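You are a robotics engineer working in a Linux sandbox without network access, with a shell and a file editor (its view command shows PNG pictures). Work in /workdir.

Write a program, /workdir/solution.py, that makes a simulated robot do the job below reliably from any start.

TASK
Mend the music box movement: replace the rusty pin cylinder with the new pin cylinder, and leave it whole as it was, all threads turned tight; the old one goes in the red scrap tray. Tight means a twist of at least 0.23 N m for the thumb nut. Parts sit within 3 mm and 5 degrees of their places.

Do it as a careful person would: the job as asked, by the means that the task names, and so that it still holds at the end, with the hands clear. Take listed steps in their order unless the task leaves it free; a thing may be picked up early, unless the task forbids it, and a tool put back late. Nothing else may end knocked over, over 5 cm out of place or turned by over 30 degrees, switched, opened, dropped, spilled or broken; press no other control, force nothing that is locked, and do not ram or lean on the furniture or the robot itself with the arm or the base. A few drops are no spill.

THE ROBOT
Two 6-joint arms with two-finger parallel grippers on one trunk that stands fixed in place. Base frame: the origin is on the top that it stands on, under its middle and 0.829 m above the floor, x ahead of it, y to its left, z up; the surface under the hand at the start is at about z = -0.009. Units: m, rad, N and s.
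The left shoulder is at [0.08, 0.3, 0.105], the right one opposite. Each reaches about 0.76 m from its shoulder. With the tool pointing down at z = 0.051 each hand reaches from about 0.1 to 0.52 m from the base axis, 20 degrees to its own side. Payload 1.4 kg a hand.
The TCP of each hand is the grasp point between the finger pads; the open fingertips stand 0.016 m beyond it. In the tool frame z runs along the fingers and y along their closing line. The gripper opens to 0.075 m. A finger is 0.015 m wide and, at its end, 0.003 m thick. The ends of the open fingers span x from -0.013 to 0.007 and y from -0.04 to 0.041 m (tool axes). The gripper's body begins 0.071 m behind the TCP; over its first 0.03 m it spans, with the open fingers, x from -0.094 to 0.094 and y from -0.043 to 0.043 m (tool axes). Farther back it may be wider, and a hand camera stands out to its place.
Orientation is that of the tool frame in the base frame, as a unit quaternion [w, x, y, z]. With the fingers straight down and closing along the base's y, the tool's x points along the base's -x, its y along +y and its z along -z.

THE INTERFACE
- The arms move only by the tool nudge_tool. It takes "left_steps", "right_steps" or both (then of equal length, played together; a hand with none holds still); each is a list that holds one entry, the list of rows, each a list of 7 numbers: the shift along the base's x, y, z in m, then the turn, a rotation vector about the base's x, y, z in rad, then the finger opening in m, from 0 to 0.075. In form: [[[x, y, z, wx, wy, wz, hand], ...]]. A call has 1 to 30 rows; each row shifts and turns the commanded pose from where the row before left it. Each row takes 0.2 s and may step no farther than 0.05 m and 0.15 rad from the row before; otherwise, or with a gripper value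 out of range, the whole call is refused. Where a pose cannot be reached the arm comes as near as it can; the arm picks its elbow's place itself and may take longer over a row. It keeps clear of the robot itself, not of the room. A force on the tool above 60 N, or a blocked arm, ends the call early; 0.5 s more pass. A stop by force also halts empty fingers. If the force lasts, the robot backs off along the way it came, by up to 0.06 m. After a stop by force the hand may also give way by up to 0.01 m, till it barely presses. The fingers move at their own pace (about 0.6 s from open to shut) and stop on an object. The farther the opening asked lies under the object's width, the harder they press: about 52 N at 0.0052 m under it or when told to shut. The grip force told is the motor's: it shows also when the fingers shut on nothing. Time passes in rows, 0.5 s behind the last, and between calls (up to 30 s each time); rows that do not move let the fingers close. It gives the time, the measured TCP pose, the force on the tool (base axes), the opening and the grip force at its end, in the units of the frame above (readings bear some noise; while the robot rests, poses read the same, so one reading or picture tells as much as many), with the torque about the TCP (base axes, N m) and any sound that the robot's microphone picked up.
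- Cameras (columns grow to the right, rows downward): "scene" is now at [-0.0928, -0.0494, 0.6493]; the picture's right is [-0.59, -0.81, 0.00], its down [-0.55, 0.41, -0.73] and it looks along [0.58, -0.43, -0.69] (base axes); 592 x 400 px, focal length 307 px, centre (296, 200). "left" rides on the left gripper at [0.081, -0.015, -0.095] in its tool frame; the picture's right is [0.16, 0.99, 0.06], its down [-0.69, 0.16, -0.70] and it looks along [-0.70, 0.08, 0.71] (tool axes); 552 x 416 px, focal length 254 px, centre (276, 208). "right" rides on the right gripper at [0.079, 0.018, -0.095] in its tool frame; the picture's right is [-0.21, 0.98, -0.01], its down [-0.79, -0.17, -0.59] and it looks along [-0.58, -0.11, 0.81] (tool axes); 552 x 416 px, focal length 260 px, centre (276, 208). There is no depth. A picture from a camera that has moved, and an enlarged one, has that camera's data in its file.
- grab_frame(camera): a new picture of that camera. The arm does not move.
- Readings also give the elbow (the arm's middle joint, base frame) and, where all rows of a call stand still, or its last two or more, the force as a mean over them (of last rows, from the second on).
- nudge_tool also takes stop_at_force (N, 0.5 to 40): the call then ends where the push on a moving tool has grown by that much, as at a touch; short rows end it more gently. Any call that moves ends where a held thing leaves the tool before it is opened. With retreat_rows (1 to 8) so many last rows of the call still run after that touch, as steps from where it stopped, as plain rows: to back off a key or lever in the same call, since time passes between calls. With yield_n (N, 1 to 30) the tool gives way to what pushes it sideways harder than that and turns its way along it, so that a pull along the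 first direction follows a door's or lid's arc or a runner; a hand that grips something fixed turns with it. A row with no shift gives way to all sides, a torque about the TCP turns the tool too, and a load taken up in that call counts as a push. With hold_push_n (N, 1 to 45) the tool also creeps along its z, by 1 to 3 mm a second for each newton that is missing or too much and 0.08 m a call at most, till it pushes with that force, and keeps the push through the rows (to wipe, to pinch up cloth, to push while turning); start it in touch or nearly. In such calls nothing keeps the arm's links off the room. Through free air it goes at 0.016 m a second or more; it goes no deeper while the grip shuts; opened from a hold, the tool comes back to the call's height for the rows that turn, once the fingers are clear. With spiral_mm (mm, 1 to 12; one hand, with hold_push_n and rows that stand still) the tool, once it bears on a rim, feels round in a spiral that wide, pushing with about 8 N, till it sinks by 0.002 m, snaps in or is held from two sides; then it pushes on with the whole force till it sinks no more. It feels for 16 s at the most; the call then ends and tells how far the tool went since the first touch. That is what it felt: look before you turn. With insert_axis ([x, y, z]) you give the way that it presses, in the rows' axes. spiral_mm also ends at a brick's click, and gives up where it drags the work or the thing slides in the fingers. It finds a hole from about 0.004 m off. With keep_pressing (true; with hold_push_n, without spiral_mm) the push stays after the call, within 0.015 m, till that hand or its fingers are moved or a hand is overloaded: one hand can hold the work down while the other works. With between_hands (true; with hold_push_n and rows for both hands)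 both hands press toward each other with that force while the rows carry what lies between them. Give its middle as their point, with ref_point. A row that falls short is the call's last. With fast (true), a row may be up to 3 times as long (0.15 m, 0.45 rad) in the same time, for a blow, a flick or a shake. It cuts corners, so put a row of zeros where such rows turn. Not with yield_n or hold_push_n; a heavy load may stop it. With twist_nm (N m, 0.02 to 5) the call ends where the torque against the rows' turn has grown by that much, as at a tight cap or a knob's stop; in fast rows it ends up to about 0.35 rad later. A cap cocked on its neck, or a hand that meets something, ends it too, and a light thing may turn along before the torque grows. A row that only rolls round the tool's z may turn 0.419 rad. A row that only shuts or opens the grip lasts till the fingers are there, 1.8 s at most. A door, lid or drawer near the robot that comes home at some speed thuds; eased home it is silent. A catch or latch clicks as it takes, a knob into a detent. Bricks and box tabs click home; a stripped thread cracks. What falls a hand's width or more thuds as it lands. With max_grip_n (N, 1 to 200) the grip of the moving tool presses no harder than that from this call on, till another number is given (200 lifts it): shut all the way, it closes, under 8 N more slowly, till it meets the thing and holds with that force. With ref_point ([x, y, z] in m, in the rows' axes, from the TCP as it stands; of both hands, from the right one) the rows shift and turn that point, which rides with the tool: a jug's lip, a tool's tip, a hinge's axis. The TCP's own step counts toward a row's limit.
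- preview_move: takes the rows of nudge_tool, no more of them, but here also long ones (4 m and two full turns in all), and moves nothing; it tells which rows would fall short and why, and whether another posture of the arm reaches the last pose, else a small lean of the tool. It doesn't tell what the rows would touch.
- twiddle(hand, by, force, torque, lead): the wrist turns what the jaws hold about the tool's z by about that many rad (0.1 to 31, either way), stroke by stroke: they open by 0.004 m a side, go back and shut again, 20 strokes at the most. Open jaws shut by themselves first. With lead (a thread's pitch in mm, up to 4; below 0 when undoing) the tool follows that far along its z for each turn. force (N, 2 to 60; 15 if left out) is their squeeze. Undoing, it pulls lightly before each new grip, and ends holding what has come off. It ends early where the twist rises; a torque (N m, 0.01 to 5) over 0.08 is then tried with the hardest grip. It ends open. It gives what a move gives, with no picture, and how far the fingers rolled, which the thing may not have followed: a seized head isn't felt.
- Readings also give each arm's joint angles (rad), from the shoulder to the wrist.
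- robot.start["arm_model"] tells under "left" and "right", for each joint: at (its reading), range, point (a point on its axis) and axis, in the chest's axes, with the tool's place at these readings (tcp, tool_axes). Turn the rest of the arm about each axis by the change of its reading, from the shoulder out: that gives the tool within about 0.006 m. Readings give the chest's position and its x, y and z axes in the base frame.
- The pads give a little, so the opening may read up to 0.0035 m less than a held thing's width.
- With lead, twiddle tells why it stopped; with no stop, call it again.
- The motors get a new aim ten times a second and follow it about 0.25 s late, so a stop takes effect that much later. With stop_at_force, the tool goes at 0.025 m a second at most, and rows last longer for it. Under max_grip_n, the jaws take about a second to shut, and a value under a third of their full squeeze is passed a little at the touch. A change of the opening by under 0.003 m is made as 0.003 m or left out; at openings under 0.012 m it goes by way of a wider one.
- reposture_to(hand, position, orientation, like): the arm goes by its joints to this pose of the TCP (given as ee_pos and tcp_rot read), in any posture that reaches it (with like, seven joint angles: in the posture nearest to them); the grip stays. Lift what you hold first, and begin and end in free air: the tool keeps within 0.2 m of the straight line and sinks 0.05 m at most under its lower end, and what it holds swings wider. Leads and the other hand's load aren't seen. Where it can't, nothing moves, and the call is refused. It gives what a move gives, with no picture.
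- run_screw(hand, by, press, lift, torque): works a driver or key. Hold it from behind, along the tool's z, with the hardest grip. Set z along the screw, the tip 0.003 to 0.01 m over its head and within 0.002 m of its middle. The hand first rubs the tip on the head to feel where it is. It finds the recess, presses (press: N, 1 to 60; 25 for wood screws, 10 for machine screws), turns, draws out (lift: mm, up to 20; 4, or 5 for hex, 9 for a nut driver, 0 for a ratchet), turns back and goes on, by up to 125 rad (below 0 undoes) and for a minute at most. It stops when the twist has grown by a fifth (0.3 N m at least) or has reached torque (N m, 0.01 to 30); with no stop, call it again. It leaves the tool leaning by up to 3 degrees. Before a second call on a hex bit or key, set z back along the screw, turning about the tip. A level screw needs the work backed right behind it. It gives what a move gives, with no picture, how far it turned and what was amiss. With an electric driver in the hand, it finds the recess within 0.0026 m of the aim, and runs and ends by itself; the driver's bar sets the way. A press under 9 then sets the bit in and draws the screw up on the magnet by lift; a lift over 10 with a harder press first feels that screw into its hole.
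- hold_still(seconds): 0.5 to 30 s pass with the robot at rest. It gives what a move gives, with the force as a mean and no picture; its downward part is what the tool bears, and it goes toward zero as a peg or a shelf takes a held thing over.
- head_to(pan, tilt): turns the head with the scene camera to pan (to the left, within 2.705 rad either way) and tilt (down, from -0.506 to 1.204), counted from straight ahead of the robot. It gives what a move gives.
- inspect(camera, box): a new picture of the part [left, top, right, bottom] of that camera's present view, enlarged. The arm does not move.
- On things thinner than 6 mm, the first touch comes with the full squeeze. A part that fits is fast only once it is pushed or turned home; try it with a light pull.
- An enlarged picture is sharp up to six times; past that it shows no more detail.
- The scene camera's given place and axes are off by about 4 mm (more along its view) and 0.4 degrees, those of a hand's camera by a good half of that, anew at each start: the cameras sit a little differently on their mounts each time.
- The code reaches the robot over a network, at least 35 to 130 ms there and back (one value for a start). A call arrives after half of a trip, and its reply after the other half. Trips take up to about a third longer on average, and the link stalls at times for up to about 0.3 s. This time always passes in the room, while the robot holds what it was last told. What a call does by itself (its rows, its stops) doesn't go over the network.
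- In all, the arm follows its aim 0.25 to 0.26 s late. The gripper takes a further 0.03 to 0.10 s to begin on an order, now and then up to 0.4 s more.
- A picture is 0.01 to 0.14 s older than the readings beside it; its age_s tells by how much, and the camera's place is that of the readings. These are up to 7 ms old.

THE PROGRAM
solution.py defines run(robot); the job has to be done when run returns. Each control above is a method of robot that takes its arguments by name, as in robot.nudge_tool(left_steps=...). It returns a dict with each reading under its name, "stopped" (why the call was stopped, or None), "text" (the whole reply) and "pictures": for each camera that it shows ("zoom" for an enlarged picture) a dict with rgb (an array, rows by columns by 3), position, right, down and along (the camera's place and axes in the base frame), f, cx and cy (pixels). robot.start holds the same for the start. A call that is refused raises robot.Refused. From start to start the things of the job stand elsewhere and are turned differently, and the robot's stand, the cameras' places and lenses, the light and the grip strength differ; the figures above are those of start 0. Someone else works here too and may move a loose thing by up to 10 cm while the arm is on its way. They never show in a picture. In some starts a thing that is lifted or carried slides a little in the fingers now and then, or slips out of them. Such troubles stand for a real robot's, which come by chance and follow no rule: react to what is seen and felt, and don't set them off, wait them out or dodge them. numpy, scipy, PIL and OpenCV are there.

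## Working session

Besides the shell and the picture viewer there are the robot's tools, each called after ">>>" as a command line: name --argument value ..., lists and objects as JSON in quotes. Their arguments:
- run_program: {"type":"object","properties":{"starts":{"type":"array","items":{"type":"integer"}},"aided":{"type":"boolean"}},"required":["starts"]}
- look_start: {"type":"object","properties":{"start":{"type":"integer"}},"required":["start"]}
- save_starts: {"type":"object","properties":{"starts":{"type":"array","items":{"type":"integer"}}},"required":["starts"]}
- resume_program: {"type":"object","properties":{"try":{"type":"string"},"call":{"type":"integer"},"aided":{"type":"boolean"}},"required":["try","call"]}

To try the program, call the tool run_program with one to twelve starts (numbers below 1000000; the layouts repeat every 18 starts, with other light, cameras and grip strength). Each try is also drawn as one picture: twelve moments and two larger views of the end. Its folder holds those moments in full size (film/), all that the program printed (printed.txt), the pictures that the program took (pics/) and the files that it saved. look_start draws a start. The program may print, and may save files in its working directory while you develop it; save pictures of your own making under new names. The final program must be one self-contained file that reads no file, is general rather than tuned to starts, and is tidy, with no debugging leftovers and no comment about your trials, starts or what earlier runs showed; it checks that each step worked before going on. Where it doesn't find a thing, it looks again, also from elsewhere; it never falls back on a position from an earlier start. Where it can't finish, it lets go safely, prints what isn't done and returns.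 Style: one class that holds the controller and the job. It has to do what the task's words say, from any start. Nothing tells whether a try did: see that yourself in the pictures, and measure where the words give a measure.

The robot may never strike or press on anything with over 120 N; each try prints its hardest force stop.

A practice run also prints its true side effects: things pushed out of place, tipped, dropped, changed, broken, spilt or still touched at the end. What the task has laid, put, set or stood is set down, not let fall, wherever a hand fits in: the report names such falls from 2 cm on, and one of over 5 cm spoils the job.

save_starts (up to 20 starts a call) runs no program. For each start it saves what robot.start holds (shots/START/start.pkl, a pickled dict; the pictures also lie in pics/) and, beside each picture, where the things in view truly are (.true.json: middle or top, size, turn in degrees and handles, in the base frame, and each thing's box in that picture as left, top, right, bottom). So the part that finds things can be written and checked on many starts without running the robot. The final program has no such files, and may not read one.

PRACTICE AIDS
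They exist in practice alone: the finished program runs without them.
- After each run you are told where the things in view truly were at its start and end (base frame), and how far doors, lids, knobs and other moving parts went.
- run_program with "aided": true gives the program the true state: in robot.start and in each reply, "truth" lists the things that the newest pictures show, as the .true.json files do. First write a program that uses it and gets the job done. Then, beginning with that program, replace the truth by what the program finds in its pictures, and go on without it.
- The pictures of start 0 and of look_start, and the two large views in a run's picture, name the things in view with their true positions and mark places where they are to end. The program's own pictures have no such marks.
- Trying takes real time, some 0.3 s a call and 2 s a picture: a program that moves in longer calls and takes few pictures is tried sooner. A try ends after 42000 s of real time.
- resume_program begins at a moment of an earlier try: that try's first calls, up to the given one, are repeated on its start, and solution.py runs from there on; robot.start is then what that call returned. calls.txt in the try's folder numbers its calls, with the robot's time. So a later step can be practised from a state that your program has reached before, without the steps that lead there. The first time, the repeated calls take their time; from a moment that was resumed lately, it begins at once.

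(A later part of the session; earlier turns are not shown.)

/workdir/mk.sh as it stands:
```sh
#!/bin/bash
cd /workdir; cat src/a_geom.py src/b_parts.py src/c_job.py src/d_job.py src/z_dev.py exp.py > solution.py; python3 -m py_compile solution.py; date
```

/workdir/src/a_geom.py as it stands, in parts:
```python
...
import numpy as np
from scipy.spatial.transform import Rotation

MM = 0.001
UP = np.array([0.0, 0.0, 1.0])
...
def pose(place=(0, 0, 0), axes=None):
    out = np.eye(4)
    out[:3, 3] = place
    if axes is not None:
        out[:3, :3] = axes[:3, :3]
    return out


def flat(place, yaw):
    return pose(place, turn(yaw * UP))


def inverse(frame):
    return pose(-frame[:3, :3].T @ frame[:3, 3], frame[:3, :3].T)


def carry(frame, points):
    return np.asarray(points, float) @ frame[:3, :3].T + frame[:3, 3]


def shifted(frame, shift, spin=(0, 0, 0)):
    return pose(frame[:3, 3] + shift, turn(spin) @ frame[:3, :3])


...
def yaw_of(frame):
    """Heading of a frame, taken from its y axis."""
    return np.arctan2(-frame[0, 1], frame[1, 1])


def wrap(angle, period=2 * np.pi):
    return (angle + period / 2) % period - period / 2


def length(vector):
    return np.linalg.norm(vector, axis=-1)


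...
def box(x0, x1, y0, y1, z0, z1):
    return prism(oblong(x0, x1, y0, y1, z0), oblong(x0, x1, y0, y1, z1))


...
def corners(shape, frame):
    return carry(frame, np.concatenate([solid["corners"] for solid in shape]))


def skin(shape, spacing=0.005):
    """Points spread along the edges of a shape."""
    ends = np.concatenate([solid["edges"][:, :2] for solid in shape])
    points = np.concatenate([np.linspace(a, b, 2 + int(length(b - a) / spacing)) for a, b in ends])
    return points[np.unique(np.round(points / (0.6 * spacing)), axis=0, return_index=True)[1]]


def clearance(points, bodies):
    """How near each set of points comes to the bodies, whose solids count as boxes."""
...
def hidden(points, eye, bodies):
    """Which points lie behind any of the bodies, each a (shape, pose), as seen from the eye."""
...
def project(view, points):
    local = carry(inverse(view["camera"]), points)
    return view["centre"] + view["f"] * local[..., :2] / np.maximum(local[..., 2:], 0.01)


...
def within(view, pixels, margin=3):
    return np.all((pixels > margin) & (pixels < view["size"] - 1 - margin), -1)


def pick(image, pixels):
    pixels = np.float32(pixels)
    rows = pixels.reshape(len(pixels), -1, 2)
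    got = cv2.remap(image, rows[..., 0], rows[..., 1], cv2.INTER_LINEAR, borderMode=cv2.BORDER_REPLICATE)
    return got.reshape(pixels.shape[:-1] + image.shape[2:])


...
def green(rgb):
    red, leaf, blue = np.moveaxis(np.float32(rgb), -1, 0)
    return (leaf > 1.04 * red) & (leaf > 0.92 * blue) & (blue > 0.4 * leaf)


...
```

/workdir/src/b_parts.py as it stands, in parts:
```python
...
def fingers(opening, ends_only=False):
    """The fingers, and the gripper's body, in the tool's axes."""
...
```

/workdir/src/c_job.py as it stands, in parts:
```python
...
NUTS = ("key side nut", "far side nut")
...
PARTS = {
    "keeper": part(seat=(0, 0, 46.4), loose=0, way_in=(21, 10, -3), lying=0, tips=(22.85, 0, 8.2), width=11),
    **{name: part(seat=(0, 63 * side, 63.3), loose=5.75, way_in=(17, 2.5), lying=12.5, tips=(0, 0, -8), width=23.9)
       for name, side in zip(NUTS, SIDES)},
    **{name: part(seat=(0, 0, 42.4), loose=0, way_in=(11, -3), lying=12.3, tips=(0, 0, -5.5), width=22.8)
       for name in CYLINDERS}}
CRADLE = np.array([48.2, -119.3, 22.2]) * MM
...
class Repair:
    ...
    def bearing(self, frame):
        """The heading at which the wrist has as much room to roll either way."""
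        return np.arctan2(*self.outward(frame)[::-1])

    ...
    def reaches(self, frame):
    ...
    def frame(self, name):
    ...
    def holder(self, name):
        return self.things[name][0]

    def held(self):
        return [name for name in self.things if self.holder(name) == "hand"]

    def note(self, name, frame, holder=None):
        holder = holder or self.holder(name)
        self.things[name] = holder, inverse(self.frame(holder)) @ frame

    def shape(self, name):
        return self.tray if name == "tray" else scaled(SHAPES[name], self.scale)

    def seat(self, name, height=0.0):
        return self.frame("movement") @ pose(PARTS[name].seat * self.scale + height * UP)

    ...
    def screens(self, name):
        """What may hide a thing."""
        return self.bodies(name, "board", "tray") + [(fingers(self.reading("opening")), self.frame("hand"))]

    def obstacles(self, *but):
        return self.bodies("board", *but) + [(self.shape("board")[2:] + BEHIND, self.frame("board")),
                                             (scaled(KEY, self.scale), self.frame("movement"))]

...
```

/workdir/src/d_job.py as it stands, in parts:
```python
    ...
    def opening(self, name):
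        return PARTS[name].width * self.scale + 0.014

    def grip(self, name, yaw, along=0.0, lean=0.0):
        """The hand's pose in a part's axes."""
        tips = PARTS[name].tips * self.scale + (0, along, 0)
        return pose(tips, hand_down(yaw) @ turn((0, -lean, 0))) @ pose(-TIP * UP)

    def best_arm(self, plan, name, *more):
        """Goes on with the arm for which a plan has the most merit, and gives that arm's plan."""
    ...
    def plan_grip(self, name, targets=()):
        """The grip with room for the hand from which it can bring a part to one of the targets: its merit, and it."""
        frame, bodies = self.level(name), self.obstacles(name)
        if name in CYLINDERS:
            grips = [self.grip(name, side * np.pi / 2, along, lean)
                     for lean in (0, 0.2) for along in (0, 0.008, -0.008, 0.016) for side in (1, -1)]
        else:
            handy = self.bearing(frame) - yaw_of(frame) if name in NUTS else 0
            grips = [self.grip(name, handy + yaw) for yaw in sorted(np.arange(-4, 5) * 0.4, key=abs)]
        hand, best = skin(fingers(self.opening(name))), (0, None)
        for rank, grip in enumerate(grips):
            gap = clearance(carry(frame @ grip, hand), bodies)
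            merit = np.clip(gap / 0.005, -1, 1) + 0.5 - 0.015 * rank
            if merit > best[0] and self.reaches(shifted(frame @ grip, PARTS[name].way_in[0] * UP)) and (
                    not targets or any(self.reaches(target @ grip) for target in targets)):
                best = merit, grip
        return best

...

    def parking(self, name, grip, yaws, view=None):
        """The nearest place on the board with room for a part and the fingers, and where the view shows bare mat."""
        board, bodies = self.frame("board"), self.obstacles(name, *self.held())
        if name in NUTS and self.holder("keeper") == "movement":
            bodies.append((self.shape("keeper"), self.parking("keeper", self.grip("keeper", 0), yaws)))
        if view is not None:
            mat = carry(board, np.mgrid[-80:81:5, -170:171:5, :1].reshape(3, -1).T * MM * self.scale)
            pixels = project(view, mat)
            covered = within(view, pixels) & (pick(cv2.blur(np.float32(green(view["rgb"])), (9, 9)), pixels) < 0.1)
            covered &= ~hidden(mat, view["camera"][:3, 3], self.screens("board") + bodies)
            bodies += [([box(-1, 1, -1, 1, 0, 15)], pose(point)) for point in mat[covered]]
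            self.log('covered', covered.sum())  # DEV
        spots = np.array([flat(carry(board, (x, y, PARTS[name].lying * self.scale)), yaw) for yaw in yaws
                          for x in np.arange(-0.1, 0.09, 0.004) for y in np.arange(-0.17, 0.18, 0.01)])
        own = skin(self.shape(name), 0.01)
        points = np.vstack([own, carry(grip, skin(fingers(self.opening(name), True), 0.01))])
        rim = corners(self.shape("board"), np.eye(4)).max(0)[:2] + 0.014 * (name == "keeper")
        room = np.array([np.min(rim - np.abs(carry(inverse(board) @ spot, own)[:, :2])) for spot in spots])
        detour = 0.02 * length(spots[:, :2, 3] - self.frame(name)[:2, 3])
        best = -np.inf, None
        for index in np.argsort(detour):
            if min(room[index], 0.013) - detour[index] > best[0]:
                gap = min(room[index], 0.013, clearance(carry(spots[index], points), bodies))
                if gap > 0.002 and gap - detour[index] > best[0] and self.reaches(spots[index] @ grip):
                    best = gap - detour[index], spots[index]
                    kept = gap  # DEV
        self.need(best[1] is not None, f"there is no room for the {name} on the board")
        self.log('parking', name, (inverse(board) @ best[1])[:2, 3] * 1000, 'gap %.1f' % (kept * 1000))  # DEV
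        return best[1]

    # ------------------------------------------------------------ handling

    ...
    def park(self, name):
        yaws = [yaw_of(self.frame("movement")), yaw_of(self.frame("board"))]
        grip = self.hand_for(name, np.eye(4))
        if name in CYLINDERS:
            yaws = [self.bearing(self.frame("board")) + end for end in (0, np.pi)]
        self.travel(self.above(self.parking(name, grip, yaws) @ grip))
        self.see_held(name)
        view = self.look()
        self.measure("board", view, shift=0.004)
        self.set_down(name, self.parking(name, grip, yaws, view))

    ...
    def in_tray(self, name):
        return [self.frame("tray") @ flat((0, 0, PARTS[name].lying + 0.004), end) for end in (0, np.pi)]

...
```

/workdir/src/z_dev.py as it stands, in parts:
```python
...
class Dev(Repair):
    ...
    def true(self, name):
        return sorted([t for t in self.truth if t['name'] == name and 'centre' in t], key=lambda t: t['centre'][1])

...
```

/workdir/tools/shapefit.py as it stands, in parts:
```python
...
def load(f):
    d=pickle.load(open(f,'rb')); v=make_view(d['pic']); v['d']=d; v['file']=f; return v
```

```bash
cd /workdir && cat > tools/plan.py <<'EOF'
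import pickle,json,glob,os,sys,time
src=''.join(open('/workdir/src/%s.py'%n).read() for n in ('a_geom','b_parts','c_job','d_job')); exec(src)
np.set_printoptions(precision=1,suppress=True)
class Off(Repair):
    def log(self,*a):
        if a[0]=='parking': print('  ',a[1][:3],np.round(a[2]),a[3],end='')
    def use(self,side): self.arm=self.arms[side]
def truth(L):
    T={}
    for s in os.listdir('/workdir/shots'):
        if int(s)%18==L:
            for f in glob.glob(f'/workdir/shots/{s}/pics/*.true.json'):
                for t in json.load(open(f))['things']:
                    if 'centre' in t: T[t['name']]=t
            S=s
    return T,S
for L in map(int,sys.argv[1:] or range(18)):
    T,S=truth(L); j=Off(SimpleNamespace(start=pickle.load(open(f'/workdir/shots/{S}/start.pkl','rb'))))
    if 'repair board' not in T or 'rusty pin cylinder' not in T: print(L,'no truth'); continue
    b=T['repair board']; k=j.scale=b['size'][0]/.381; c=T['rusty pin cylinder']; j.mat=c['centre'][2]-.0424*k
    Y=lambda t: wrap(np.radians(t['yaw']+90),np.pi)
    j.note('board',flat((*b['centre'][:2],j.mat),Y(b)),'room'); j.note('movement',flat((*c['centre'][:2],j.mat),Y(c)),'room')
    for n in ('keeper','rusty cylinder',*NUTS): j.note(n,j.seat(n),'movement')
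    j.tray=[box(-38,38,-72,72,0,17)]; j.note('tray',j.frame('board')@pose(np.array([-47,-116,0])*MM*k),'room')
    t=T.get('new pin cylinder'); j.note('new cylinder',flat(t['centre'],np.radians(t['yaw']+90)+(np.pi if L==11 and t['yaw']>-90 and t['yaw']<90 else 0)) if t else j.frame('board')@pose(CRADLE*k),'room')
    print(L,end=' '); t0=time.time(); G=lambda g:'None' if g is None else '%s[%.0f %.0f]'%(j.arm.side[0],np.degrees(yaw_of(g)),g[1,3]*1000)+('L' if g[2,2]>-.99 else '')
    for n in (*NUTS,'keeper'):
        if n in NUTS: sw=j.best_arm(j.plan_sweep,n); print(' %s%.1f'%(j.arm.side[0],sw[1]-sw[0]),end=''); g=j.grip(n,0)
        else: g=j.best_arm(j.plan_grip,n); print(' '+G(g),end='')
        lg=j.log; j.log=lambda *a:lg(*a) if a[1]==n else 0
        j.note(n,j.parking(n,g,[Y(c),Y(b)]),'room'); j.log=lg
    n='rusty cylinder'; print(' |',G(j.best_arm(j.plan_grip,n,j.in_tray(n))),end=' '); j.note(n,j.in_tray(n)[0],'room')
    for n in ('new cylinder','keeper',*NUTS[::-1]):
        print(G(j.best_arm(j.plan_fitting,n)),end=' '); j.note(n,j.seat(n),'movement')
    print('%.0fs'%(time.time()-t0))
EOF
python3 tools/plan.py 2>&1 | tr -s ' '; nproc
```

```text
0 r4.0 key [ 76. 170.] gap 11.9 r4.0 far [-80. 170.] gap 8.6 r[-0 0] kee [-92. 60.] gap 13.0 | r[90 0] r[90 0] r[-0 0] r[57 0] r[106 0] 13s
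1 r4.0 key [ 72. -30.] gap 13.0 r4.0 far [80. 20.] gap 8.4 r[-0 0] kee [-88. 110.] gap 13.0 | r[90 0] r[90 0] r[-0 0] None r[-97 0] 11s
2 r4.0 key [ 72. -20.] gap 13.0 r4.0 far [80. 30.] gap 8.4 r[-0 0] kee [-88. 110.] gap 12.8 | r[90 0] r[90 0] r[-0 0] None r[-90 0] 11s
3 r4.0 key [-80. 80.] gap 10.4 r1.6 far [-48. 170.] gap 8.3 r[-0 0] kee [-72. 70.] gap 13.0 | r[90 0] r[90 0] r[-0 0] r[73 0] r[43 0] 13s
4 r4.0 key [-48. -10.] gap 8.8 r4.0 far [-76. 90.] gap 9.2 r[-0 0] kee [-68. 90.] gap 11.7 | r[90 0] r[90 0] r[-0 0] r[37 0] r[13 0] 13s
5 r4.0 key [-68. 70.] gap 13.0 r4.0 far [-44. 170.] gap 12.4 r[-0 0] kee [-60. 60.] gap 13.0 | r[90 0] r[90 0] r[-0 0] r[55 0] r[47 0] 10s
6 r4.0 key [-68. 80.] gap 13.0 r4.0 far [-28. 0.] gap 9.2 r[-0 0] kee [-60. 90.] gap 13.0 | r[90 8] r[90 0] r[-0 0] r[23 0] r[51 0] 11s
7 r4.0 key [-48. -10.] gap 8.8 r4.0 far [-76. 90.] gap 9.2 r[-0 0] kee [-68. 90.] gap 11.1 | r[90 0] r[90 0] r[-0 0] r[37 0] r[6 0] 14s
8 r4.0 key [-72. 90.] gap 13.0 r4.0 far [-40. 0.] gap 8.7 r[-0 0] kee [-64. 100.] gap 12.9 | r[90 0] r[90 0] r[-0 0] r[11 0] r[31 0] 12s
9 r4.0 key [-48. -10.] gap 8.7 r4.0 far [-76. 90.] gap 9.2 r[-0 0] kee [-68. 90.] gap 11.8 | r[90 0] r[90 0] r[-0 0] r[31 0] r[4 0] 14s
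10 r4.0 key [-72. 60.] gap 13.0 r4.0 far [-76. 170.] gap 12.9 r[-0 0] kee [-64. 60.] gap 13.0 | r[90 0] r[90 0] r[-0 0] r[42 0] r[23 0] 11s
11 r4.0 key [-72. 90.] gap 13.0 r4.0 far [ 8. -20.] gap 9.0 r[-0 0] kee [-64. 90.] gap 13.0 | r[90 0] r[90 5]L r[-0 0] r[2 0] r[48 0] 12s
12 r4.0 key [ 8. -20.] gap 12.6 r4.0 far [-72. 110.] gap 13.0 r[-0 0] kee [-64. 110.] gap 13.0 | r[90 0] r[90 0] r[-0 0] r[52 0] r[13 0] 9s
13 r4.0 key [ 76. -70.] gap 9.5 r4.0 far [-44. 160.] gap 8.5 r[-0 0] kee [-72. 60.] gap 13.0 | r[90 0] r[90 0] r[-0 0] r[70 0] None 13s
14 r4.0 key [-72. 100.] gap 13.0 r4.0 far [-44. -10.] gap 12.0 r[-0 0] kee [-64. 100.] gap 13.0 | r[90 0] r[90 0] r[-0 0] r[3 0] r[33 0] 12s
15 r4.0 key [-68. 170.] gap 12.9 r4.0 far [-36. 170.] gap 5.9 r[-0 0] kee [-84. 60.] gap 13.0 | r[90 0] r[90 0] r[-0 0] r[13 0] r[43 0] 15s
16 no truth
17 r4.0 key [-72. -10.] gap 11.5 r4.0 far [ 80. 170.] gap 8.4 r[-0 0] kee [-72. 100.] gap 13.0 | r[90 0] r[90 0] r[-0 0] r[123 0] r[10 0] 14s
2
```

```bash
cd /workdir && python3 - <<'EOF'
s=open('src/d_job.py').read()
a=s.index('    def parking('); b=s.index('    # ------------------------------------------------------------ handling')
s=s[:a]+'''    def clutter(self, view):
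        """Points of the mat that the view shows covered by something unknown."""
        mat = carry(self.frame("board"), np.mgrid[-80:81:5, -170:171:5, :1].reshape(3, -1).T * MM * self.scale)
        pixels = project(view, mat)
        covered = within(view, pixels) & (pick(cv2.blur(np.float32(green(view["rgb"])), (17, 17)), pixels) < 0.03)
        known = self.screens("board") + self.obstacles()
        return mat[covered & ~hidden(mat, view["camera"][:3, 3], known) & (clearance(mat[:, None], known) > 0.006)]

    def parking(self, name, grip, yaws, clutter):
        """The nearest place on the board's front with room for a part and the fingers."""
        board, bodies = self.frame("board"), self.obstacles(name, *self.held())
        if name in NUTS and self.holder("keeper") == "movement":
            bodies.append((self.shape("keeper"), self.parking("keeper", self.grip("keeper", 0), yaws, clutter)))
        spots = np.array([flat(carry(board, (x, y, PARTS[name].lying * self.scale)), yaw) for yaw in yaws
                          for x in np.arange(-0.1, 0.01, 0.004) for y in np.arange(-0.17, 0.18, 0.01)])
        own, hand = (np.array([carry(spot, points) for spot in spots]) for points in (
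            skin(self.shape(name), 0.01), carry(grip, skin(fingers(self.opening(name), True), 0.015))))
        rim = corners(self.shape("board"), np.eye(4)).max(0)[:2] + 0.014 * (name == "keeper")
        gap = np.min([(rim - np.abs(carry(inverse(board), own)[..., :2])).min((1, 2)), clearance(own, bodies),
                      clearance(hand, bodies) + 0.003, KDTree(clutter).query(own)[0].min(1)], 0)
        merit = np.minimum(gap, 0.014) - 0.02 * length(spots[:, :2, 3] - self.frame(name)[:2, 3])
        for index in np.argsort(-merit):
            if gap[index] > 0.002 and self.reaches(shifted(spots[index] @ grip, 0.03 * UP)):
                self.log('parking', name, (inverse(board) @ spots[index])[:2, 3] * 1000, 'gap %.1f' % (gap[index] * 1000), len(clutter))  # DEV
                return spots[index]
        raise RuntimeError(f"there is no room for the {name} on the board")

'''+s[b:]
s=s.replace("self.parking(name, grip, yaws) @ grip","self.parking(name, grip, yaws, np.empty((0, 3))) @ grip").replace("self.parking(name, grip, yaws, view))","self.parking(name, grip, yaws, self.clutter(view)))")
s=s.replace("0.5 - 0.015 * rank","0.5 - 0.05 * rank")
open('src/d_job.py','w').write(s)
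s=open('src/a_geom.py').read()
s=s.replace('from scipy.spatial.transform','from scipy.spatial import KDTree\nfrom scipy.spatial.transform')
open('src/a_geom.py','w').write(s)
s=open('tools/plan.py').read()
s=s.replace("[Y(c),Y(b)])","[Y(c),Y(b)],np.empty((0,3)))").replace("    if 'repair board' not in T or","    if L==16: T['repair board']={'centre':[.351,-.109],'size':[.374],'yaw':-79}\n    if 'repair board' not in T or")
open('tools/plan.py','w').write(s)
EOF
python3 tools/plan.py 0 1 3 6 11 13 15 16 17 2>&1 | tr -s ' '; ./mk.sh
```

```text
0 r4.0 key [ 8. -30.] gap 9.0 r4.0 far [-76. 160.] gap 10.2 r[-0 0] kee [-88. 50.] gap 14.5 | r[90 0] r[90 0] r[-0 0] r[-13 0] r[6 0] 6s
1 r4.0 key [-28. -10.] gap 11.7 r4.0 far [-36. 170.] gap 6.6 r[-0 0] kee [-92. 100.] gap 13.2 | r[90 0] r[90 0] r[-0 0] r[152 0] r[-11 0] 6s
3 r4.0 key [-44. -10.] gap 10.5 r1.6 far [-80. 90.] gap 10.4 r[-0 0] kee [-72. 90.] gap 13.3 | r[90 0] r[90 0] r[-0 0] r[44 0] r[22 0] 6s
6 r4.0 key [-68. 80.] gap 17.0 r4.0 far [-32. 160.] gap 8.0 r[-0 0] kee [-60. 70.] gap 11.7 | r[90 8] r[90 0] r[-0 0] r[-14 0] r[51 0] 6s
11 r4.0 key [-56. 0.] gap 13.9 r4.0 far [-72. 100.] gap 13.7 r[-0 0] kee [-60. 100.] gap 14.4 | r[90 0] r[90 5]L r[-0 0] r[54 0] r[31 0] 6s
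13 r4.0 key [-40. 0.] gap 8.5 r4.0 far [-76. 100.] gap 9.6 r[-0 0] kee [-68. 100.] gap 13.0 | r[90 0] r[90 0] r[-0 0] r[42 0] r[6 0] 6s
15 r4.0 key [-64. 160.] gap 13.4 r4.0 far [ -8. 170.] gap 7.8 r[-0 0] kee [-84. 50.] gap 16.8 | r[90 0] r[90 0] r[-0 0] r[33 0] r[41 0] 6s
16 r4.0 key [-52. 0.] gap 14.0 l2.6 far [-72. 110.] gap 14.5 l[46 0] kee [-60. 110.] gap 11.0 | r[90 0] r[90 0] r[-46 0] l[-69 0] r[33 0] 6s
17 r4.0 key [-68. -10.] gap 11.7 r4.0 far [-76. 100.] gap 9.5 r[-0 0] kee [-68. 110.] gap 12.6 | r[90 0] r[90 0] r[-0 0] r[36 0] r[10 0] 6s
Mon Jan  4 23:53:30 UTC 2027
```

```bash
cd /workdir && python3 - <<'EOF'
s=open('src/d_job.py').read()
s=s.replace('''            handy = self.bearing(frame) - yaw_of(frame) if name in NUTS else 0
            grips = [self.grip(name, handy + yaw) for yaw in sorted(np.arange(-4, 5) * 0.4, key=abs)]
''','''            handy, leans = (self.bearing(frame) - yaw_of(frame), [0]) if name in NUTS else (0, [0, 0.2])
            grips = [self.grip(name, handy + yaw, 0, lean)
                     for yaw in sorted(np.arange(-4, 5) * 0.4, key=abs) for lean in leans]
''')
open('src/d_job.py','w').write(s)
EOF
python3 tools/plan.py 16 | tr -s ' '; ./mk.sh
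```

```text
16 r4.0 key [-52. 0.] gap 14.0 l2.6 far [-72. 110.] gap 14.5 l[-0 0]L kee [-56. 100.] gap 15.8 | r[90 0] r[90 0] r[-0 0]L l[-69 0] r[33 0] 6s
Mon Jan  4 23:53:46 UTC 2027
```

>>> run_program --starts '[4,0,11]' --aided true

```text
start 4: the program ran to its end; ended at 828 s after 487 calls; force stops 0; side effects: none; picture: runs/022_start4/film.png
truly, at the start (base frame, m): new pin cylinder middle [0.395, -0.307, 0.025], turned -82.0 degrees; bearing keeper middle [0.369, -0.109, 0.059], turned -82.0 degrees; thumb nut middle [0.351, -0.048, 0.061], turned 93.0 degrees; thumb nut middle [0.369, -0.172, 0.059], turned -82.0 degrees; rusty pin cylinder middle [0.36, -0.11, 0.045], turned -82.0 degrees; red scrap tray top [0.301, -0.317, 0.006], turned -82.0 degrees; roller heater lid middle [0.471, 0.294, 0.096], turned to -0.0 degrees (shut 0.0, open 95.0); roller heater middle [0.472, 0.294, 0.03], turned -82.0 degrees; roller heater switch middle [0.413, 0.21, 0.023], turned to -0.0 degrees (shut 0.0, open 50.0); red scrap tray middle [0.301, -0.317, 0.01], turned -82.0 degrees; hot roller middle [0.294, 0.375, 0.025], turned 98.0 degrees; repair board middle [0.331, -0.196, 0.012], turned -82.0 degrees; hair dryer middle [0.282, 0.282, 0.03], turned -82.0 degrees; hair dryer cord middle [0.498, 0.446, 0.05]; curling wand cord middle [0.582, -0.358, 0.044]; cleaner start button middle [0.354, 0.474, 0.02], slid to -0.0 (shut 0.0, open 0.003)
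truly, at the end (base frame, m): new pin cylinder middle [0.359, -0.104, 0.045], turned -86.0 degrees; bearing keeper middle [0.368, -0.104, 0.058], turned -86.0 degrees; thumb nut middle [0.354, -0.042, 0.059], turned -168.0 degrees; thumb nut middle [0.288, -0.219, 0.008], turned 149.0 degrees; rusty pin cylinder middle [0.303, -0.321, 0.018], turned -82.0 degrees; red scrap tray top [0.302, -0.32, 0.006], turned -82.0 degrees; roller heater lid middle [0.471, 0.294, 0.096], turned to -0.0 degrees (shut 0.0, open 95.0); roller heater middle [0.472, 0.294, 0.03], turned -82.0 degrees; roller heater switch middle [0.413, 0.21, 0.023], turned to -0.0 degrees (shut 0.0, open 50.0); red scrap tray middle [0.302, -0.32, 0.01], turned -82.0 degrees; hot roller middle [0.294, 0.375, 0.025], turned 98.0 degrees; repair board middle [0.331, -0.197, 0.012], turned -82.0 degrees; hair dryer middle [0.282, 0.282, 0.03], turned -82.0 degrees; nail lamp button middle [0.562, -0.188, 0.104], slid to -0.0 (shut 0.0, open 0.003); hair dryer cord middle [0.498, 0.446, 0.05]; curling wand cord middle [0.582, -0.358, 0.044]
truly, parts that move: roller heater lid turns from 0 (shut) to 95 (open) degrees: -0 at the start, -0 to -0 on the way, -0 at the end; roller heater switch turns from 0 (shut) to 50 (open) degrees: -0 at the start, -0 to -0 on the way, -0 at the end; cleaner start button slides from 0 (shut) to 3 (open) mm: -0 at the start, -0 to -0 on the way, -0 at the end; nail lamp button slides from 0 (shut) to 3 (open) mm: -0 at the start, -0 to -0 on the way, -0 at the end; wax heat dial turns from 0 (shut) to 140 (open) degrees: 0 at the start, 0 to 0 on the way, 0 at the end; curling wand switch turns from 0 (shut) to 50 (open) degrees: -0 at the start, -0 to -0 on the way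, -0 at the end
Stopped because the key side nut does not go into its seat. Not done: screw on the key side nut, inspect work the movement.

start 0: the program ran to its end; ended at 763 s after 443 calls; force stops 0; side effects: none; picture: runs/022_start0/film.png
truly, at the start (base frame, m): new pin cylinder middle [0.328, -0.382, 0.022], turned -93.0 degrees; bearing keeper middle [0.32, -0.17, 0.056], turned -82.0 degrees; thumb nut middle [0.302, -0.108, 0.058], turned 149.0 degrees; thumb nut middle [0.32, -0.234, 0.057], turned -82.0 degrees; rusty pin cylinder middle [0.311, -0.171, 0.042], turned -82.0 degrees; hair dryer switch middle [0.348, 0.252, 0.038], turned to -0.0 degrees (shut 0.0, open 50.0); hot roller middle [0.358, 0.309, 0.021], turned 87.0 degrees; nail lamp button middle [0.514, -0.295, 0.1], slid to -0.0 (shut 0.0, open 0.003); hair dryer middle [0.329, 0.22, 0.026], turned -93.0 degrees; cleaner start button middle [0.437, 0.395, 0.016], slid to -0.0 (shut 0.0, open 0.003); nail lamp middle [0.497, -0.239, 0.043], turned -93.0 degrees; roller heater lid middle [0.517, 0.196, 0.092], turned to -0.0 degrees (shut 0.0, open 95.0); repair board middle [0.286, -0.258, 0.008], turned -93.0 degrees; music box movement middle [0.305, -0.172, 0.03], turned -82.0 degrees; ultrasonic cleaner lid middle [0.511, 0.441, 0.09], turned to -0.0 degrees (shut 0.0, open 100.0); roller heater middle [0.518, 0.196, 0.026], turned -93.0 degrees
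truly, at the end (base frame, m): new pin cylinder middle [0.313, -0.168, 0.042], turned -84.0 degrees; bearing keeper middle [0.322, -0.168, 0.056], turned -83.0 degrees; thumb nut middle [0.305, -0.106, 0.057], turned 173.0 degrees; thumb nut middle [0.32, -0.233, 0.057], turned 162.0 degrees; rusty pin cylinder middle [0.231, -0.378, 0.015], turned -93.0 degrees; red scrap tray top [0.231, -0.374, 0.002], turned -93.0 degrees; hair dryer switch middle [0.348, 0.252, 0.038], turned to -0.0 degrees (shut 0.0, open 50.0); hot roller middle [0.358, 0.309, 0.021], turned 87.0 degrees; nail lamp button middle [0.514, -0.295, 0.1], slid to -0.0 (shut 0.0, open 0.003); hair dryer middle [0.329, 0.22, 0.026], turned -93.0 degrees; cleaner start button middle [0.437, 0.395, 0.016], slid to -0.0 (shut 0.0, open 0.003); roller heater lid middle [0.517, 0.196, 0.092], turned to -0.0 degrees (shut 0.0, open 95.0); nail lamp middle [0.497, -0.239, 0.043], turned -93.0 degrees; repair board middle [0.285, -0.258, 0.008], turned -93.0 degrees; music box movement middle [0.308, -0.17, 0.03], turned -83.0 degrees; ultrasonic cleaner lid middle [0.511, 0.441, 0.09], turned to -0.0 degrees (shut 0.0, open 100.0)
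truly, parts that move: hair dryer switch turns from 0 (shut) to 50 (open) degrees: -0 at the start, -0 to -0 on the way, -0 at the end; nail lamp button slides from 0 (shut) to 3 (open) mm: -0 at the start, -0 to -0 on the way, -0 at the end; cleaner start button slides from 0 (shut) to 3 (open) mm: -0 at the start, -0 to -0 on the way, -0 at the end; roller heater lid turns from 0 (shut) to 95 (open) degrees: -0 at the start, -0 to -0 on the way, -0 at the end; ultrasonic cleaner lid turns from 0 (shut) to 100 (open) degrees: -0 at the start, -0 to -0 on the way, -0 at the end; wax heat dial turns from 0 (shut) to 140 (open) degrees: 0 at the start, 0 to 0 on the way, 0 at the end; roller heater switch turns from 0 (shut) to 50 (open) degrees: -0 at the start, -0 to -0 on the way, -0 at the end; curling wand switch turns from 0 (shut) to 50 (open) degrees: -0 at the start, -0 to -0 on the way, -0 at the end
The new cylinder is in, the keeper is on, both nuts are tight and the rusty cylinder is in the tray.

start 11: the program ran to its end; ended at 390 s after 254 calls; force stops 0; side effects: none; picture: runs/022_start11/film.png
truly, at the start (base frame, m): new pin cylinder middle [0.389, -0.275, 0.014], turned -177.0 degrees; bearing keeper middle [0.381, -0.091, 0.057], turned -95.0 degrees; thumb nut middle [0.378, -0.029, 0.059], turned 129.0 degrees; thumb nut middle [0.366, -0.151, 0.058], turned -95.0 degrees; rusty pin cylinder middle [0.372, -0.09, 0.044], turned -95.0 degrees; red scrap tray top [0.277, -0.292, 0.007], turned -91.0 degrees; hair dryer switch middle [0.368, 0.333, 0.043], turned to -0.0 degrees (shut 0.0, open 50.0); hair dryer middle [0.35, 0.3, 0.031], turned -91.0 degrees; hot roller middle [0.376, 0.39, 0.025], turned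 89.0 degrees; roller heater lid middle [0.539, 0.283, 0.097], turned to -0.0 degrees (shut 0.0, open 95.0); roller heater switch middle [0.468, 0.209, 0.023], turned to -0.0 degrees (shut 0.0, open 50.0); red scrap tray middle [0.277, -0.292, 0.011], turned -91.0 degrees; roller heater middle [0.54, 0.283, 0.03], turned -91.0 degrees; nail lamp button middle [0.554, -0.207, 0.104], slid to -0.0 (shut 0.0, open 0.003); repair board middle [0.324, -0.18, 0.012], turned -91.0 degrees; curling wand cord middle [0.547, -0.379, 0.044]
truly, at the end (base frame, m): new pin cylinder middle [0.389, -0.275, 0.015], turned -177.0 degrees; bearing keeper middle [0.276, -0.077, 0.012], turned -91.0 degrees; thumb nut middle [0.28, -0.18, 0.009], turned 7.0 degrees; thumb nut middle [0.254, -0.086, 0.009], turned 21.0 degrees; rusty pin cylinder middle [0.278, -0.294, 0.019], turned -91.0 degrees; red scrap tray top [0.276, -0.292, 0.007], turned -91.0 degrees; hair dryer switch middle [0.368, 0.333, 0.043], turned to -0.0 degrees (shut 0.0, open 50.0); hair dryer middle [0.35, 0.3, 0.031], turned -91.0 degrees; hot roller middle [0.376, 0.39, 0.025], turned 89.0 degrees; roller heater lid middle [0.539, 0.283, 0.097], turned to -0.0 degrees (shut 0.0, open 95.0); roller heater switch middle [0.468, 0.209, 0.023], turned to -0.0 degrees (shut 0.0, open 50.0); red scrap tray middle [0.276, -0.292, 0.011], turned -91.0 degrees; roller heater middle [0.54, 0.283, 0.03], turned -91.0 degrees; nail lamp button middle [0.554, -0.207, 0.104], slid to -0.0 (shut 0.0, open 0.003); repair board middle [0.324, -0.18, 0.012], turned -91.0 degrees; curling wand cord middle [0.547, -0.379, 0.044]
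truly, parts that move: hair dryer switch turns from 0 (shut) to 50 (open) degrees: -0 at the start, -0 to -0 on the way, -0 at the end; roller heater lid turns from 0 (shut) to 95 (open) degrees: -0 at the start, -0 to -0 on the way, -0 at the end; roller heater switch turns from 0 (shut) to 50 (open) degrees: -0 at the start, -0 to -0 on the way, -0 at the end; nail lamp button slides from 0 (shut) to 3 (open) mm: -0 at the start, -0 to -0 on the way, -0 at the end; wax heat dial turns from 0 (shut) to 140 (open) degrees: 0 at the start, 0 to 0 on the way, 0 at the end; cleaner start button slides from 0 (shut) to 3 (open) mm: -0 at the start, -0 to -0 on the way, -0 at the end; curling wand switch turns from 0 (shut) to 50 (open) degrees: -0 at the start, -0 to -0 on the way, -0 at the end
Looking again: the key side nut slipped out of the fingers.
Looking again: the new cylinder is not where it was.
Looking again: the new cylinder is not where it was.
Looking again: the new cylinder is not where it was.
Looking again: the new cylinder is not where it was.
Looking again: the new cylinder is not where it was.
Stopped because the new cylinder keeps getting away. Not done: put in the new cylinder, put in the keeper, screw on the far side nut, screw on the key side nut, inspect work the movement.
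```

```bash
cd /workdir; ./lg 022_start4 | grep -E "=====|LINE|SINK|SITS|parking|ends|TROUB" | cut -c1-150; echo; ./lg 022_start0 | grep -E "=====|LINE|SINK|SITS|ends|TROUB" | cut -c1-150
```

```text
===== 0 take_off key side nut after call 12
parking keeper [-64 80] gap 14.1 0
parking key side nut [-72 80] gap 13.1 0
parking keeper [-64 70] gap 14.0 0
parking key side nut [-72 70] gap 13.1 0
===== 1 take_off far side nut after call 71
parking keeper [-64 80] gap 9.5 0
parking far side nut [8 -30] gap 9.1 0
parking keeper [-68 90] gap 9.4 0
parking far side nut [8 -30] gap 12.7 0
===== 2 take_off keeper after call 134
parking keeper [-64 70] gap 9.8 0
parking keeper [-64 60] gap 10.7 0
===== 3 scrap rusty cylinder after call 155
===== 4 put_in new cylinder after call 173
#176 ends [0.65 0.4]
LINE [1.7 0 -18.4] [0.6 0.1 -0.4]
LINE [0.6 -0.4 0.2] [-0.1 0 0]
LINE [-0.7 -0.4 0.3] [-0.1 0 -0.2]
LINE [0.2 -0.6 0] [-0.2 0 0]
LINE [-0.3 0 0.1] [-0.2 0 -0.1]
SINK [-0.2 0.6 -0.4] [0.1 0 -0.1]
SITS [-0.1 0.9 -0.6] [0.4 0.1 0.1]
===== 5 put_in keeper after call 216
LINE [4.5 -1.2 -12.6] [-0.2 0.6 -0.3]
LINE [-1.3 1.1 0.9] [0.1 -0.5 0.5]
LINE [0 -0.6 0.5] [-0.2 0.1 -0.1]
LINE [-0.1 0.6 0.4] [0.2 0.1 -0.1]
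LINE [0.1 -1.8 0.7] [-0.2 0.2 0]
SINK [-0.2 0.7 -10] [0.2 -0.3 0.1]
SINK [-0.4 0.6 -0.1] [0.2 0 0.1]
SITS [-0.4 0.7 0.2] [0.3 0.2 0]
===== 6 screw_on far side nut after call 261
LINE [-0.9 9.1 -12.2] [0.7 0.4 0]
LINE [0.3 -0.4 0.4] [-0.1 0.1 0]
LINE [-0.9 -0.8 -1.3] [-0.1 0.3 0]
LINE [0.4 -0.5 1.1] [-0.2 0.2 0]
LINE [-0.4 -0.1 0.3] [0 0 0]
SINK [-0.1 0.2 -5.5] [0.1 0.5 0]
===== 7 screw_on key side nut after call 351
LINE [-8 -4.4 -14.2] [-0.6 0.9 0]
LINE [0.2 0.4 0.2] [0.3 0 0]
SINK [-1.6 -0.1 -12] [0 0.8 0]
LINE [-0.3 0.5 -0.4] [0.3 0.3 0]
LINE [-0.6 -0.1 0.4] [-0.3 0.1 0]
LINE [0 -0.4 -0.9] [-0.3 0.3 0]
SINK [-0.9 0.1 -12] [-0.5 1.1 0]
LINE [1.6 0.9 0.2] [0 0.3 0]
LINE [0.5 -0.5 0.5] [-0.1 0.1 0]
LINE [-1.1 1.3 1] [-0.1 -0.1 0]
LINE [-0.2 -0.7 0.2] [-0.3 0.2 0]
LINE [0.2 -0.1 -0.9] [-0.1 0.2 0]
SINK [-1.2 0.5 -11.9] [-0.2 0.6 0]
LINE [-0.9 1 -0.1] [0 0.1 0]
LINE [-0.6 0.3 0] [-0.2 0.2 0]
LINE [-0.4 0.1 0] [-0.2 0.1 0]
SINK [0.3 -1 -7.9] [-0.6 0.5 0]
LINE [1.2 1 1.5] [-0.1 -0.1 0]
LINE [-1 -0.9 -0.4] [-0.3 0.4 0]
LINE [-1.9 -1.3 -0.5] [-0.8 0.7 0]
LINE [-0.6 -0.5 -0.2] [-0.2 0.3 0]
LINE [-1.6 -0.9 -1.1] [-0.3 0.4 0]
SINK [-0.9 -2.2 -12] [-0.1 0.5 0]
LINE [0.7 -2.3 0.5] [0.3 -0.3 0]
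LINE [-0.3 0.5 0.2] [0 0 0]
LINE [-0.2 -0.8 -0.1] [-0.2 0.2 0]
LINE [1 0.5 -0.1] [0 0.3 0]
LINE [-1.5 0.2 -0.3] [-0.2 0.3 0]
SINK [-1.4 0.9 -12] [-0.6 1.1 0]
TROUBLE Traceback (most recent call last):
parking keeper [-64 80] gap 14.4 0
parking key side nut [-48 -20] gap 13.9 0
parking keeper [-68 90] gap 15.6 0
parking key side nut [-48 -10] gap 14.3 0

===== 0 take_off key side nut after call 12
===== 1 take_off far side nut after call 77
===== 2 take_off keeper after call 129
===== 3 scrap rusty cylinder after call 147
===== 4 put_in new cylinder after call 168
#171 ends [0.67 0.44]
LINE [-4.5 -1.4 -17.4] [-0.6 -0.1 -0.3]
LINE [0.4 0.5 0.7] [0 0 -0.3]
LINE [-0.3 0 0] [0 0 0.1]
SINK [-0.3 1 -0.6] [0.5 0.1 0.2]
SITS [-0.3 1.1 -0.8] [0.8 0.1 0.1]
===== 5 put_in keeper after call 197
LINE [0.8 4.4 -13.7] [-0.1 0.4 0.4]
LINE [0.2 -1.1 0.6] [0 0.2 -0.3]
LINE [0.9 -0.2 0.5] [0.1 -0.4 0]
LINE [-0.5 -0.3 0.9] [0 0.2 0]
LINE [-1.9 -0.6 1] [0 0.2 0.3]
SINK [0 -0.4 -12] [-0.1 0.1 -0.2]
SINK [0.3 -0.3 -0.5] [-0.2 0.2 -0.3]
SITS [0.3 -0.2 0] [0.3 0.3 -0.3]
===== 6 screw_on far side nut after call 239
LINE [4 2.3 -11] [1.4 1.3 0]
LINE [-0.3 1.4 0.5] [0.2 -0.3 0]
LINE [0 0.7 0.8] [0 -0.1 0]
LINE [0 -0.7 0.4] [0.1 0.1 0]
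LINE [-0.2 0.2 1.5] [0 0 0]
SINK [-0.2 0.1 -6] [0 0.2 0]
===== 7 screw_on key side nut after call 350
LINE [-7.1 -0.7 -15.2] [-0.1 -0.3 0]
LINE [0.5 0.1 0.1] [-0.1 -0.1 0]
LINE [-0.2 -0.1 0.2] [0.2 -0.1 0]
SINK [-0.4 -0.1 -6.3] [0.4 0.2 0]
===== 8 inspect_work movement after call 439
SITS [-0.1 -0.8 0] [0.4 0.1 0.6]
SITS [0.2 0.1 -0.4] [-0.3 0.3 -0.7]
SITS [0 0 -0.1] [0.2 0.2 0]
SITS [0 0 0] [-0.3 0.3 0]
```

View /workdir/runs/022_start0/film.png

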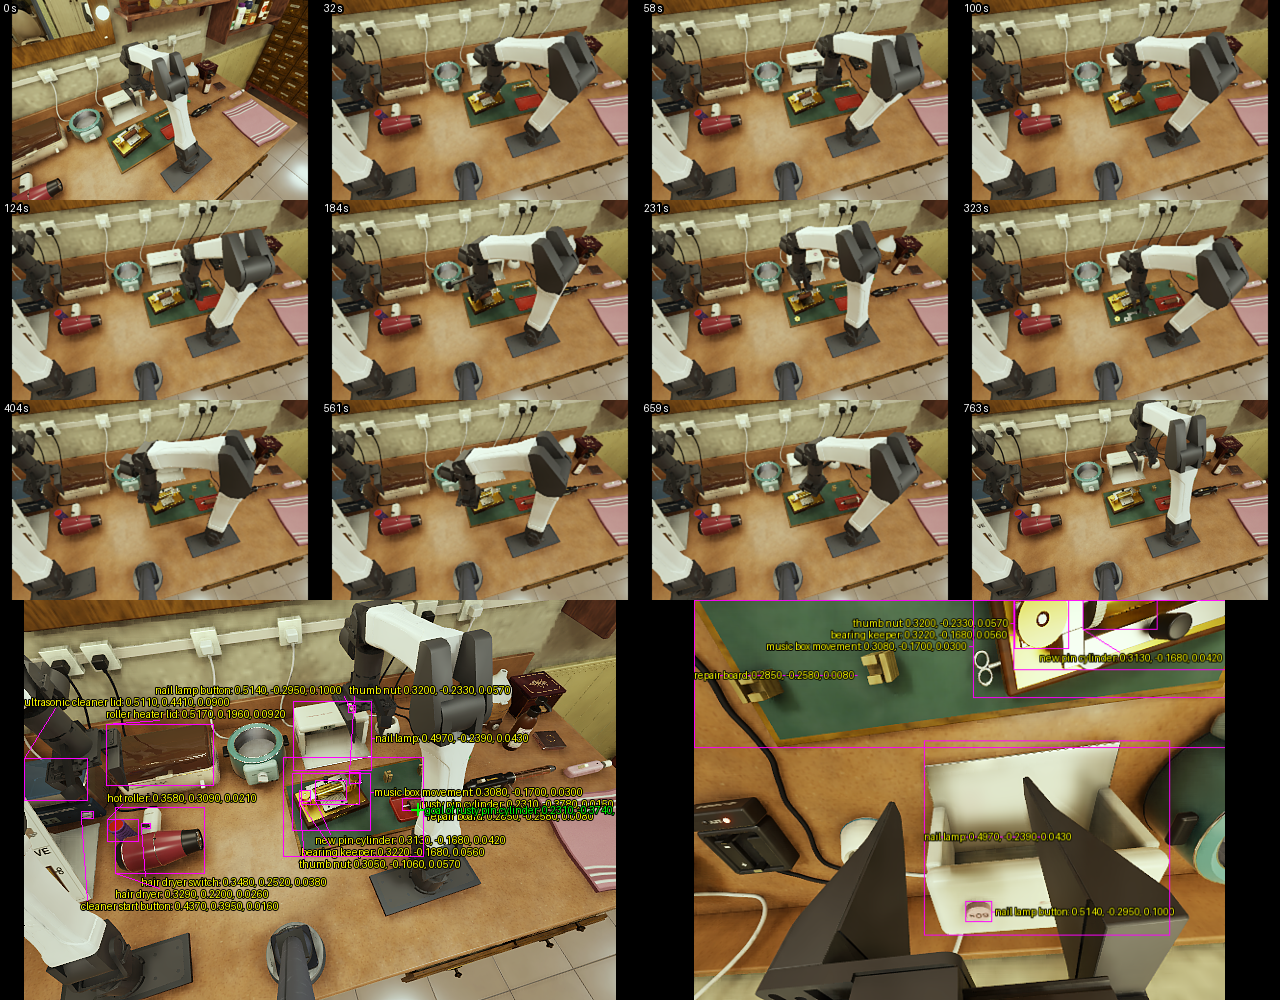

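```bash
cd /workdir && ./lg 022_start4 | awk '/===== 7/,0' | sed -n '16,75p' | cut -c1-150 | sed 's/ op0 -> t[0-9]*/ ->/; s/ Mz.*//'
```

```text
 #362 r=[-6 -2.7 -8.4] [0.1 0.1 -6.8] n12 -> [365.1 -163.5 95.1] [1.7 -1.4 136.1] F [-3 -2 -2]
settle [0.5 0 -0.2] [-0.1 -0.1 0.2]
 #363 r=[0.5 -0.1 -0.5] [0 0 0.1] n12 -> [366 -163 94.8] [1.7 -1.6 136.3] F [0 0 0]
settle [-0.4 -0.5 0.1] [-0.2 0.1 -0.1]
 #364 r=[-0.2 -0.3 0.1] [-0.1 0 0] n12 -> [365 -163.7 94.3] [1.4 -1.3 136.2] F [1 0 -1]
settle [0.6 0.2 0.6] [0.1 -0.2 0]
#365 movement [-0.5 0.7 0.6] [0.4 0.1 0.1] S0.74 hand [-49.1 -41.2 87.6]
#366 key side [0 -0.1 0.1] [0 0 0] S0.75 hand [-1.9 0.2 8.8]
LINE [0.2 0.4 0.2] [0.3 0 0]
 #367 r=[0 0 -14.5] [0 0 0] n10 -> [366.5 -162.3 88.9] [1.8 -2 136.2] F [2 1 5]
#368 movement [-0.5 1 -1] [0 0.1 0.1] S0.71 hand [-50.5 -38.3 82.9]
#369 key side [0 0 0.1] [0 0.1 0] S0.75 hand [-1.8 0.2 8.7]
SINK [-1.6 -0.1 -12] [0 0.8 0]
 #370 r=[0 0 14.5] [0 0 0] n10 -> [365.1 -163.8 94.9] [1.5 -1.6 136.1] F [-2 -1 -2]
#371 movement [0.3 -0.8 0.7] [0.1 0 -0.1] S0.73 hand [-50 -40.5 88.1]
#372 key side [0 0 -0.1] [0 0 0] S0.76 hand [-1.9 0.2 8.7]
LINE [-0.3 0.5 -0.4] [0.3 0.3 0]
 #373 r=[0 0.3 -0.1] [0.6 0 0.2] n12 -> [366 -163.5 94.9] [2.2 -1.4 136.5] F [0 0 -1]
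settle [-0.7 0.2 -0.4] [-0.1 -0.1 -0.1]
 #374 r=[-0.4 0.1 -0.1] [-0.1 -0.1 0] n12 -> [365.8 -163 94.6] [1.9 -1.5 136.6] F [0 0 0]
settle [-0.5 -0.3 -0.1] [0.2 0.1 -0.2]
 #375 r=[-0.3 -0.2 0] [0.1 0.1 -0.1] n12 -> [365.7 -163.6 94.4] [2.1 -1.5 136.3] F [1 0 1]
settle [-0.4 0.3 0.1] [-0.1 0 0.1]
#376 movement [0.1 -0.2 0.2] [0 -0.1 -0.1] S0.74 hand [-48.7 -39.7 87.9]
#377 key side [0 0 0] [0 0 0] S0.77 hand [-1.9 0.1 8.7]
LINE [-0.6 -0.1 0.4] [-0.3 0.1 0]
 #378 r=[-0.4 0 0.3] [0 -0.1 0] n12 -> [365.6 -162.9 94.9] [2 -1.5 136.3] F [-1 -1 -1]
settle [-0.5 -0.6 -0.2] [0.1 0 0]
 #379 r=[-0.3 -0.3 -0.1] [0 0 0] n12 -> [365.8 -163.7 94.7] [2.1 -1.5 136.1] F [3 2 1]
settle [-0.7 0.2 0] [-0.1 0 0.3]
 #380 r=[-0.4 0.1 0.1] [-0.1 -0.1 0.2] n12 -> [365.1 -163 95.4] [2.2 -1.6 136.4] F [3 1 0]
settle [0 -0.5 -0.7] [-0.2 0.1 -0.1]
#381 movement [0 0.1 0] [0 0.1 0.1] S0.74 hand [-48.4 -39.7 89.2]
#382 key side [0 0 0] [0 0 0] S0.74 hand [-1.9 0.1 8.8]
LINE [0 -0.4 -0.9] [-0.3 0.3 0]
 #383 r=[0 0 -14.5] [0 0 0] n10 -> [365.9 -163.1 89] [2.4 -2.3 136.5] F [0 0 4]
#384 movement [0 0.3 -0.8] [0 0.1 -0.1] S0.72 hand [-49.7 -38.4 83.4]
#385 key side [0 -0.1 0.1] [0 0 0] S0.75 hand [-1.8 0.2 8.7]
SINK [-0.9 0.1 -12] [-0.5 1.1 0]
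 #386 r=[0 0 14.5] [0 0 0] n10 -> [364.6 -164.4 94] [1.8 -1.6 136.5] F [-2 0 -1]
#387 movement [-0.1 -0.4 0.9] [0.1 -0.1 0] S0.74 hand [-49 -41.4 87.8]
#388 key side [0 0 -0.1] [0 0 0] S0.75 hand [-1.9 0.1 8.7]
LINE [1.6 0.9 0.2] [0 0.3 0]
 #389 r=[1.1 -0.2 -0.5] [-0.1 0.1 0] n12 -> [366 -163.5 94.2] [1.9 -1.4 136.4] F [2 1 -1]
settle [0.2 0.1 0.5] [0.2 -0.1 -0.1]
#390 movement [0.7 -0.7 -0.1] [-0.1 -0.1 -0.1] S0.73 hand [-48.7 -39.7 87.7]
#391 key side [0 0 0] [0 0 0] S0.77 hand [-1.9 0.1 8.7]
LINE [0.5 -0.5 0.5] [-0.1 0.1 0]
 #392 r=[0.7 -0.5 0.4] [0 -0.1 -0.1] n12 -> [367.1 -163.7 94.2] [1.9 -1.6 136.2] F [0 0 0]
settle [-0.4 -0.3 0.6] [0 0.1 0.1]
 #393 r=[-0.2 -0.2 0.4] [0 0.1 0] n12 -> [366.9 -163.7 95.6] [1.9 -1.5 136.4] F [2 1 0]
settle [-0.2 -0.3 -0.9] [0.1 0 -0.2]
 #394 r=[-0.1 -0.2 -0.6] [0.1 0 -0.1] n12 -> [367 -164.6 93.9] [1.9 -1.5 136.2] F [1 1 0]
settle [-0.3 0.6 0.8] [0.1 0 0.1]
#395 movement [-0.4 0.9 0.4] [-0.1 -0.2 0.1] S0.73 hand [-50.9 -39.7 87.2]
#396 key side [0 0 0] [0 0 0] S0.75 hand [-1.9 0.1 8.8]
LINE [-1.1 1.3 1] [-0.1 -0.1 0]
 #397 r=[-0.7 1.3 1] [0 -0.3 0.1] n12 -> [366.3 -162.8 94.9] [2.1 -1.7 136.2] F [1 1 -1]
settle [-0.2 -0.2 0.3] [-0.2 0 0.2]
#398 movement [-0.1 -0.3 -0.2] [0 0.1 0] S0.73 hand [-49.1 -38.6 88.3]
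```

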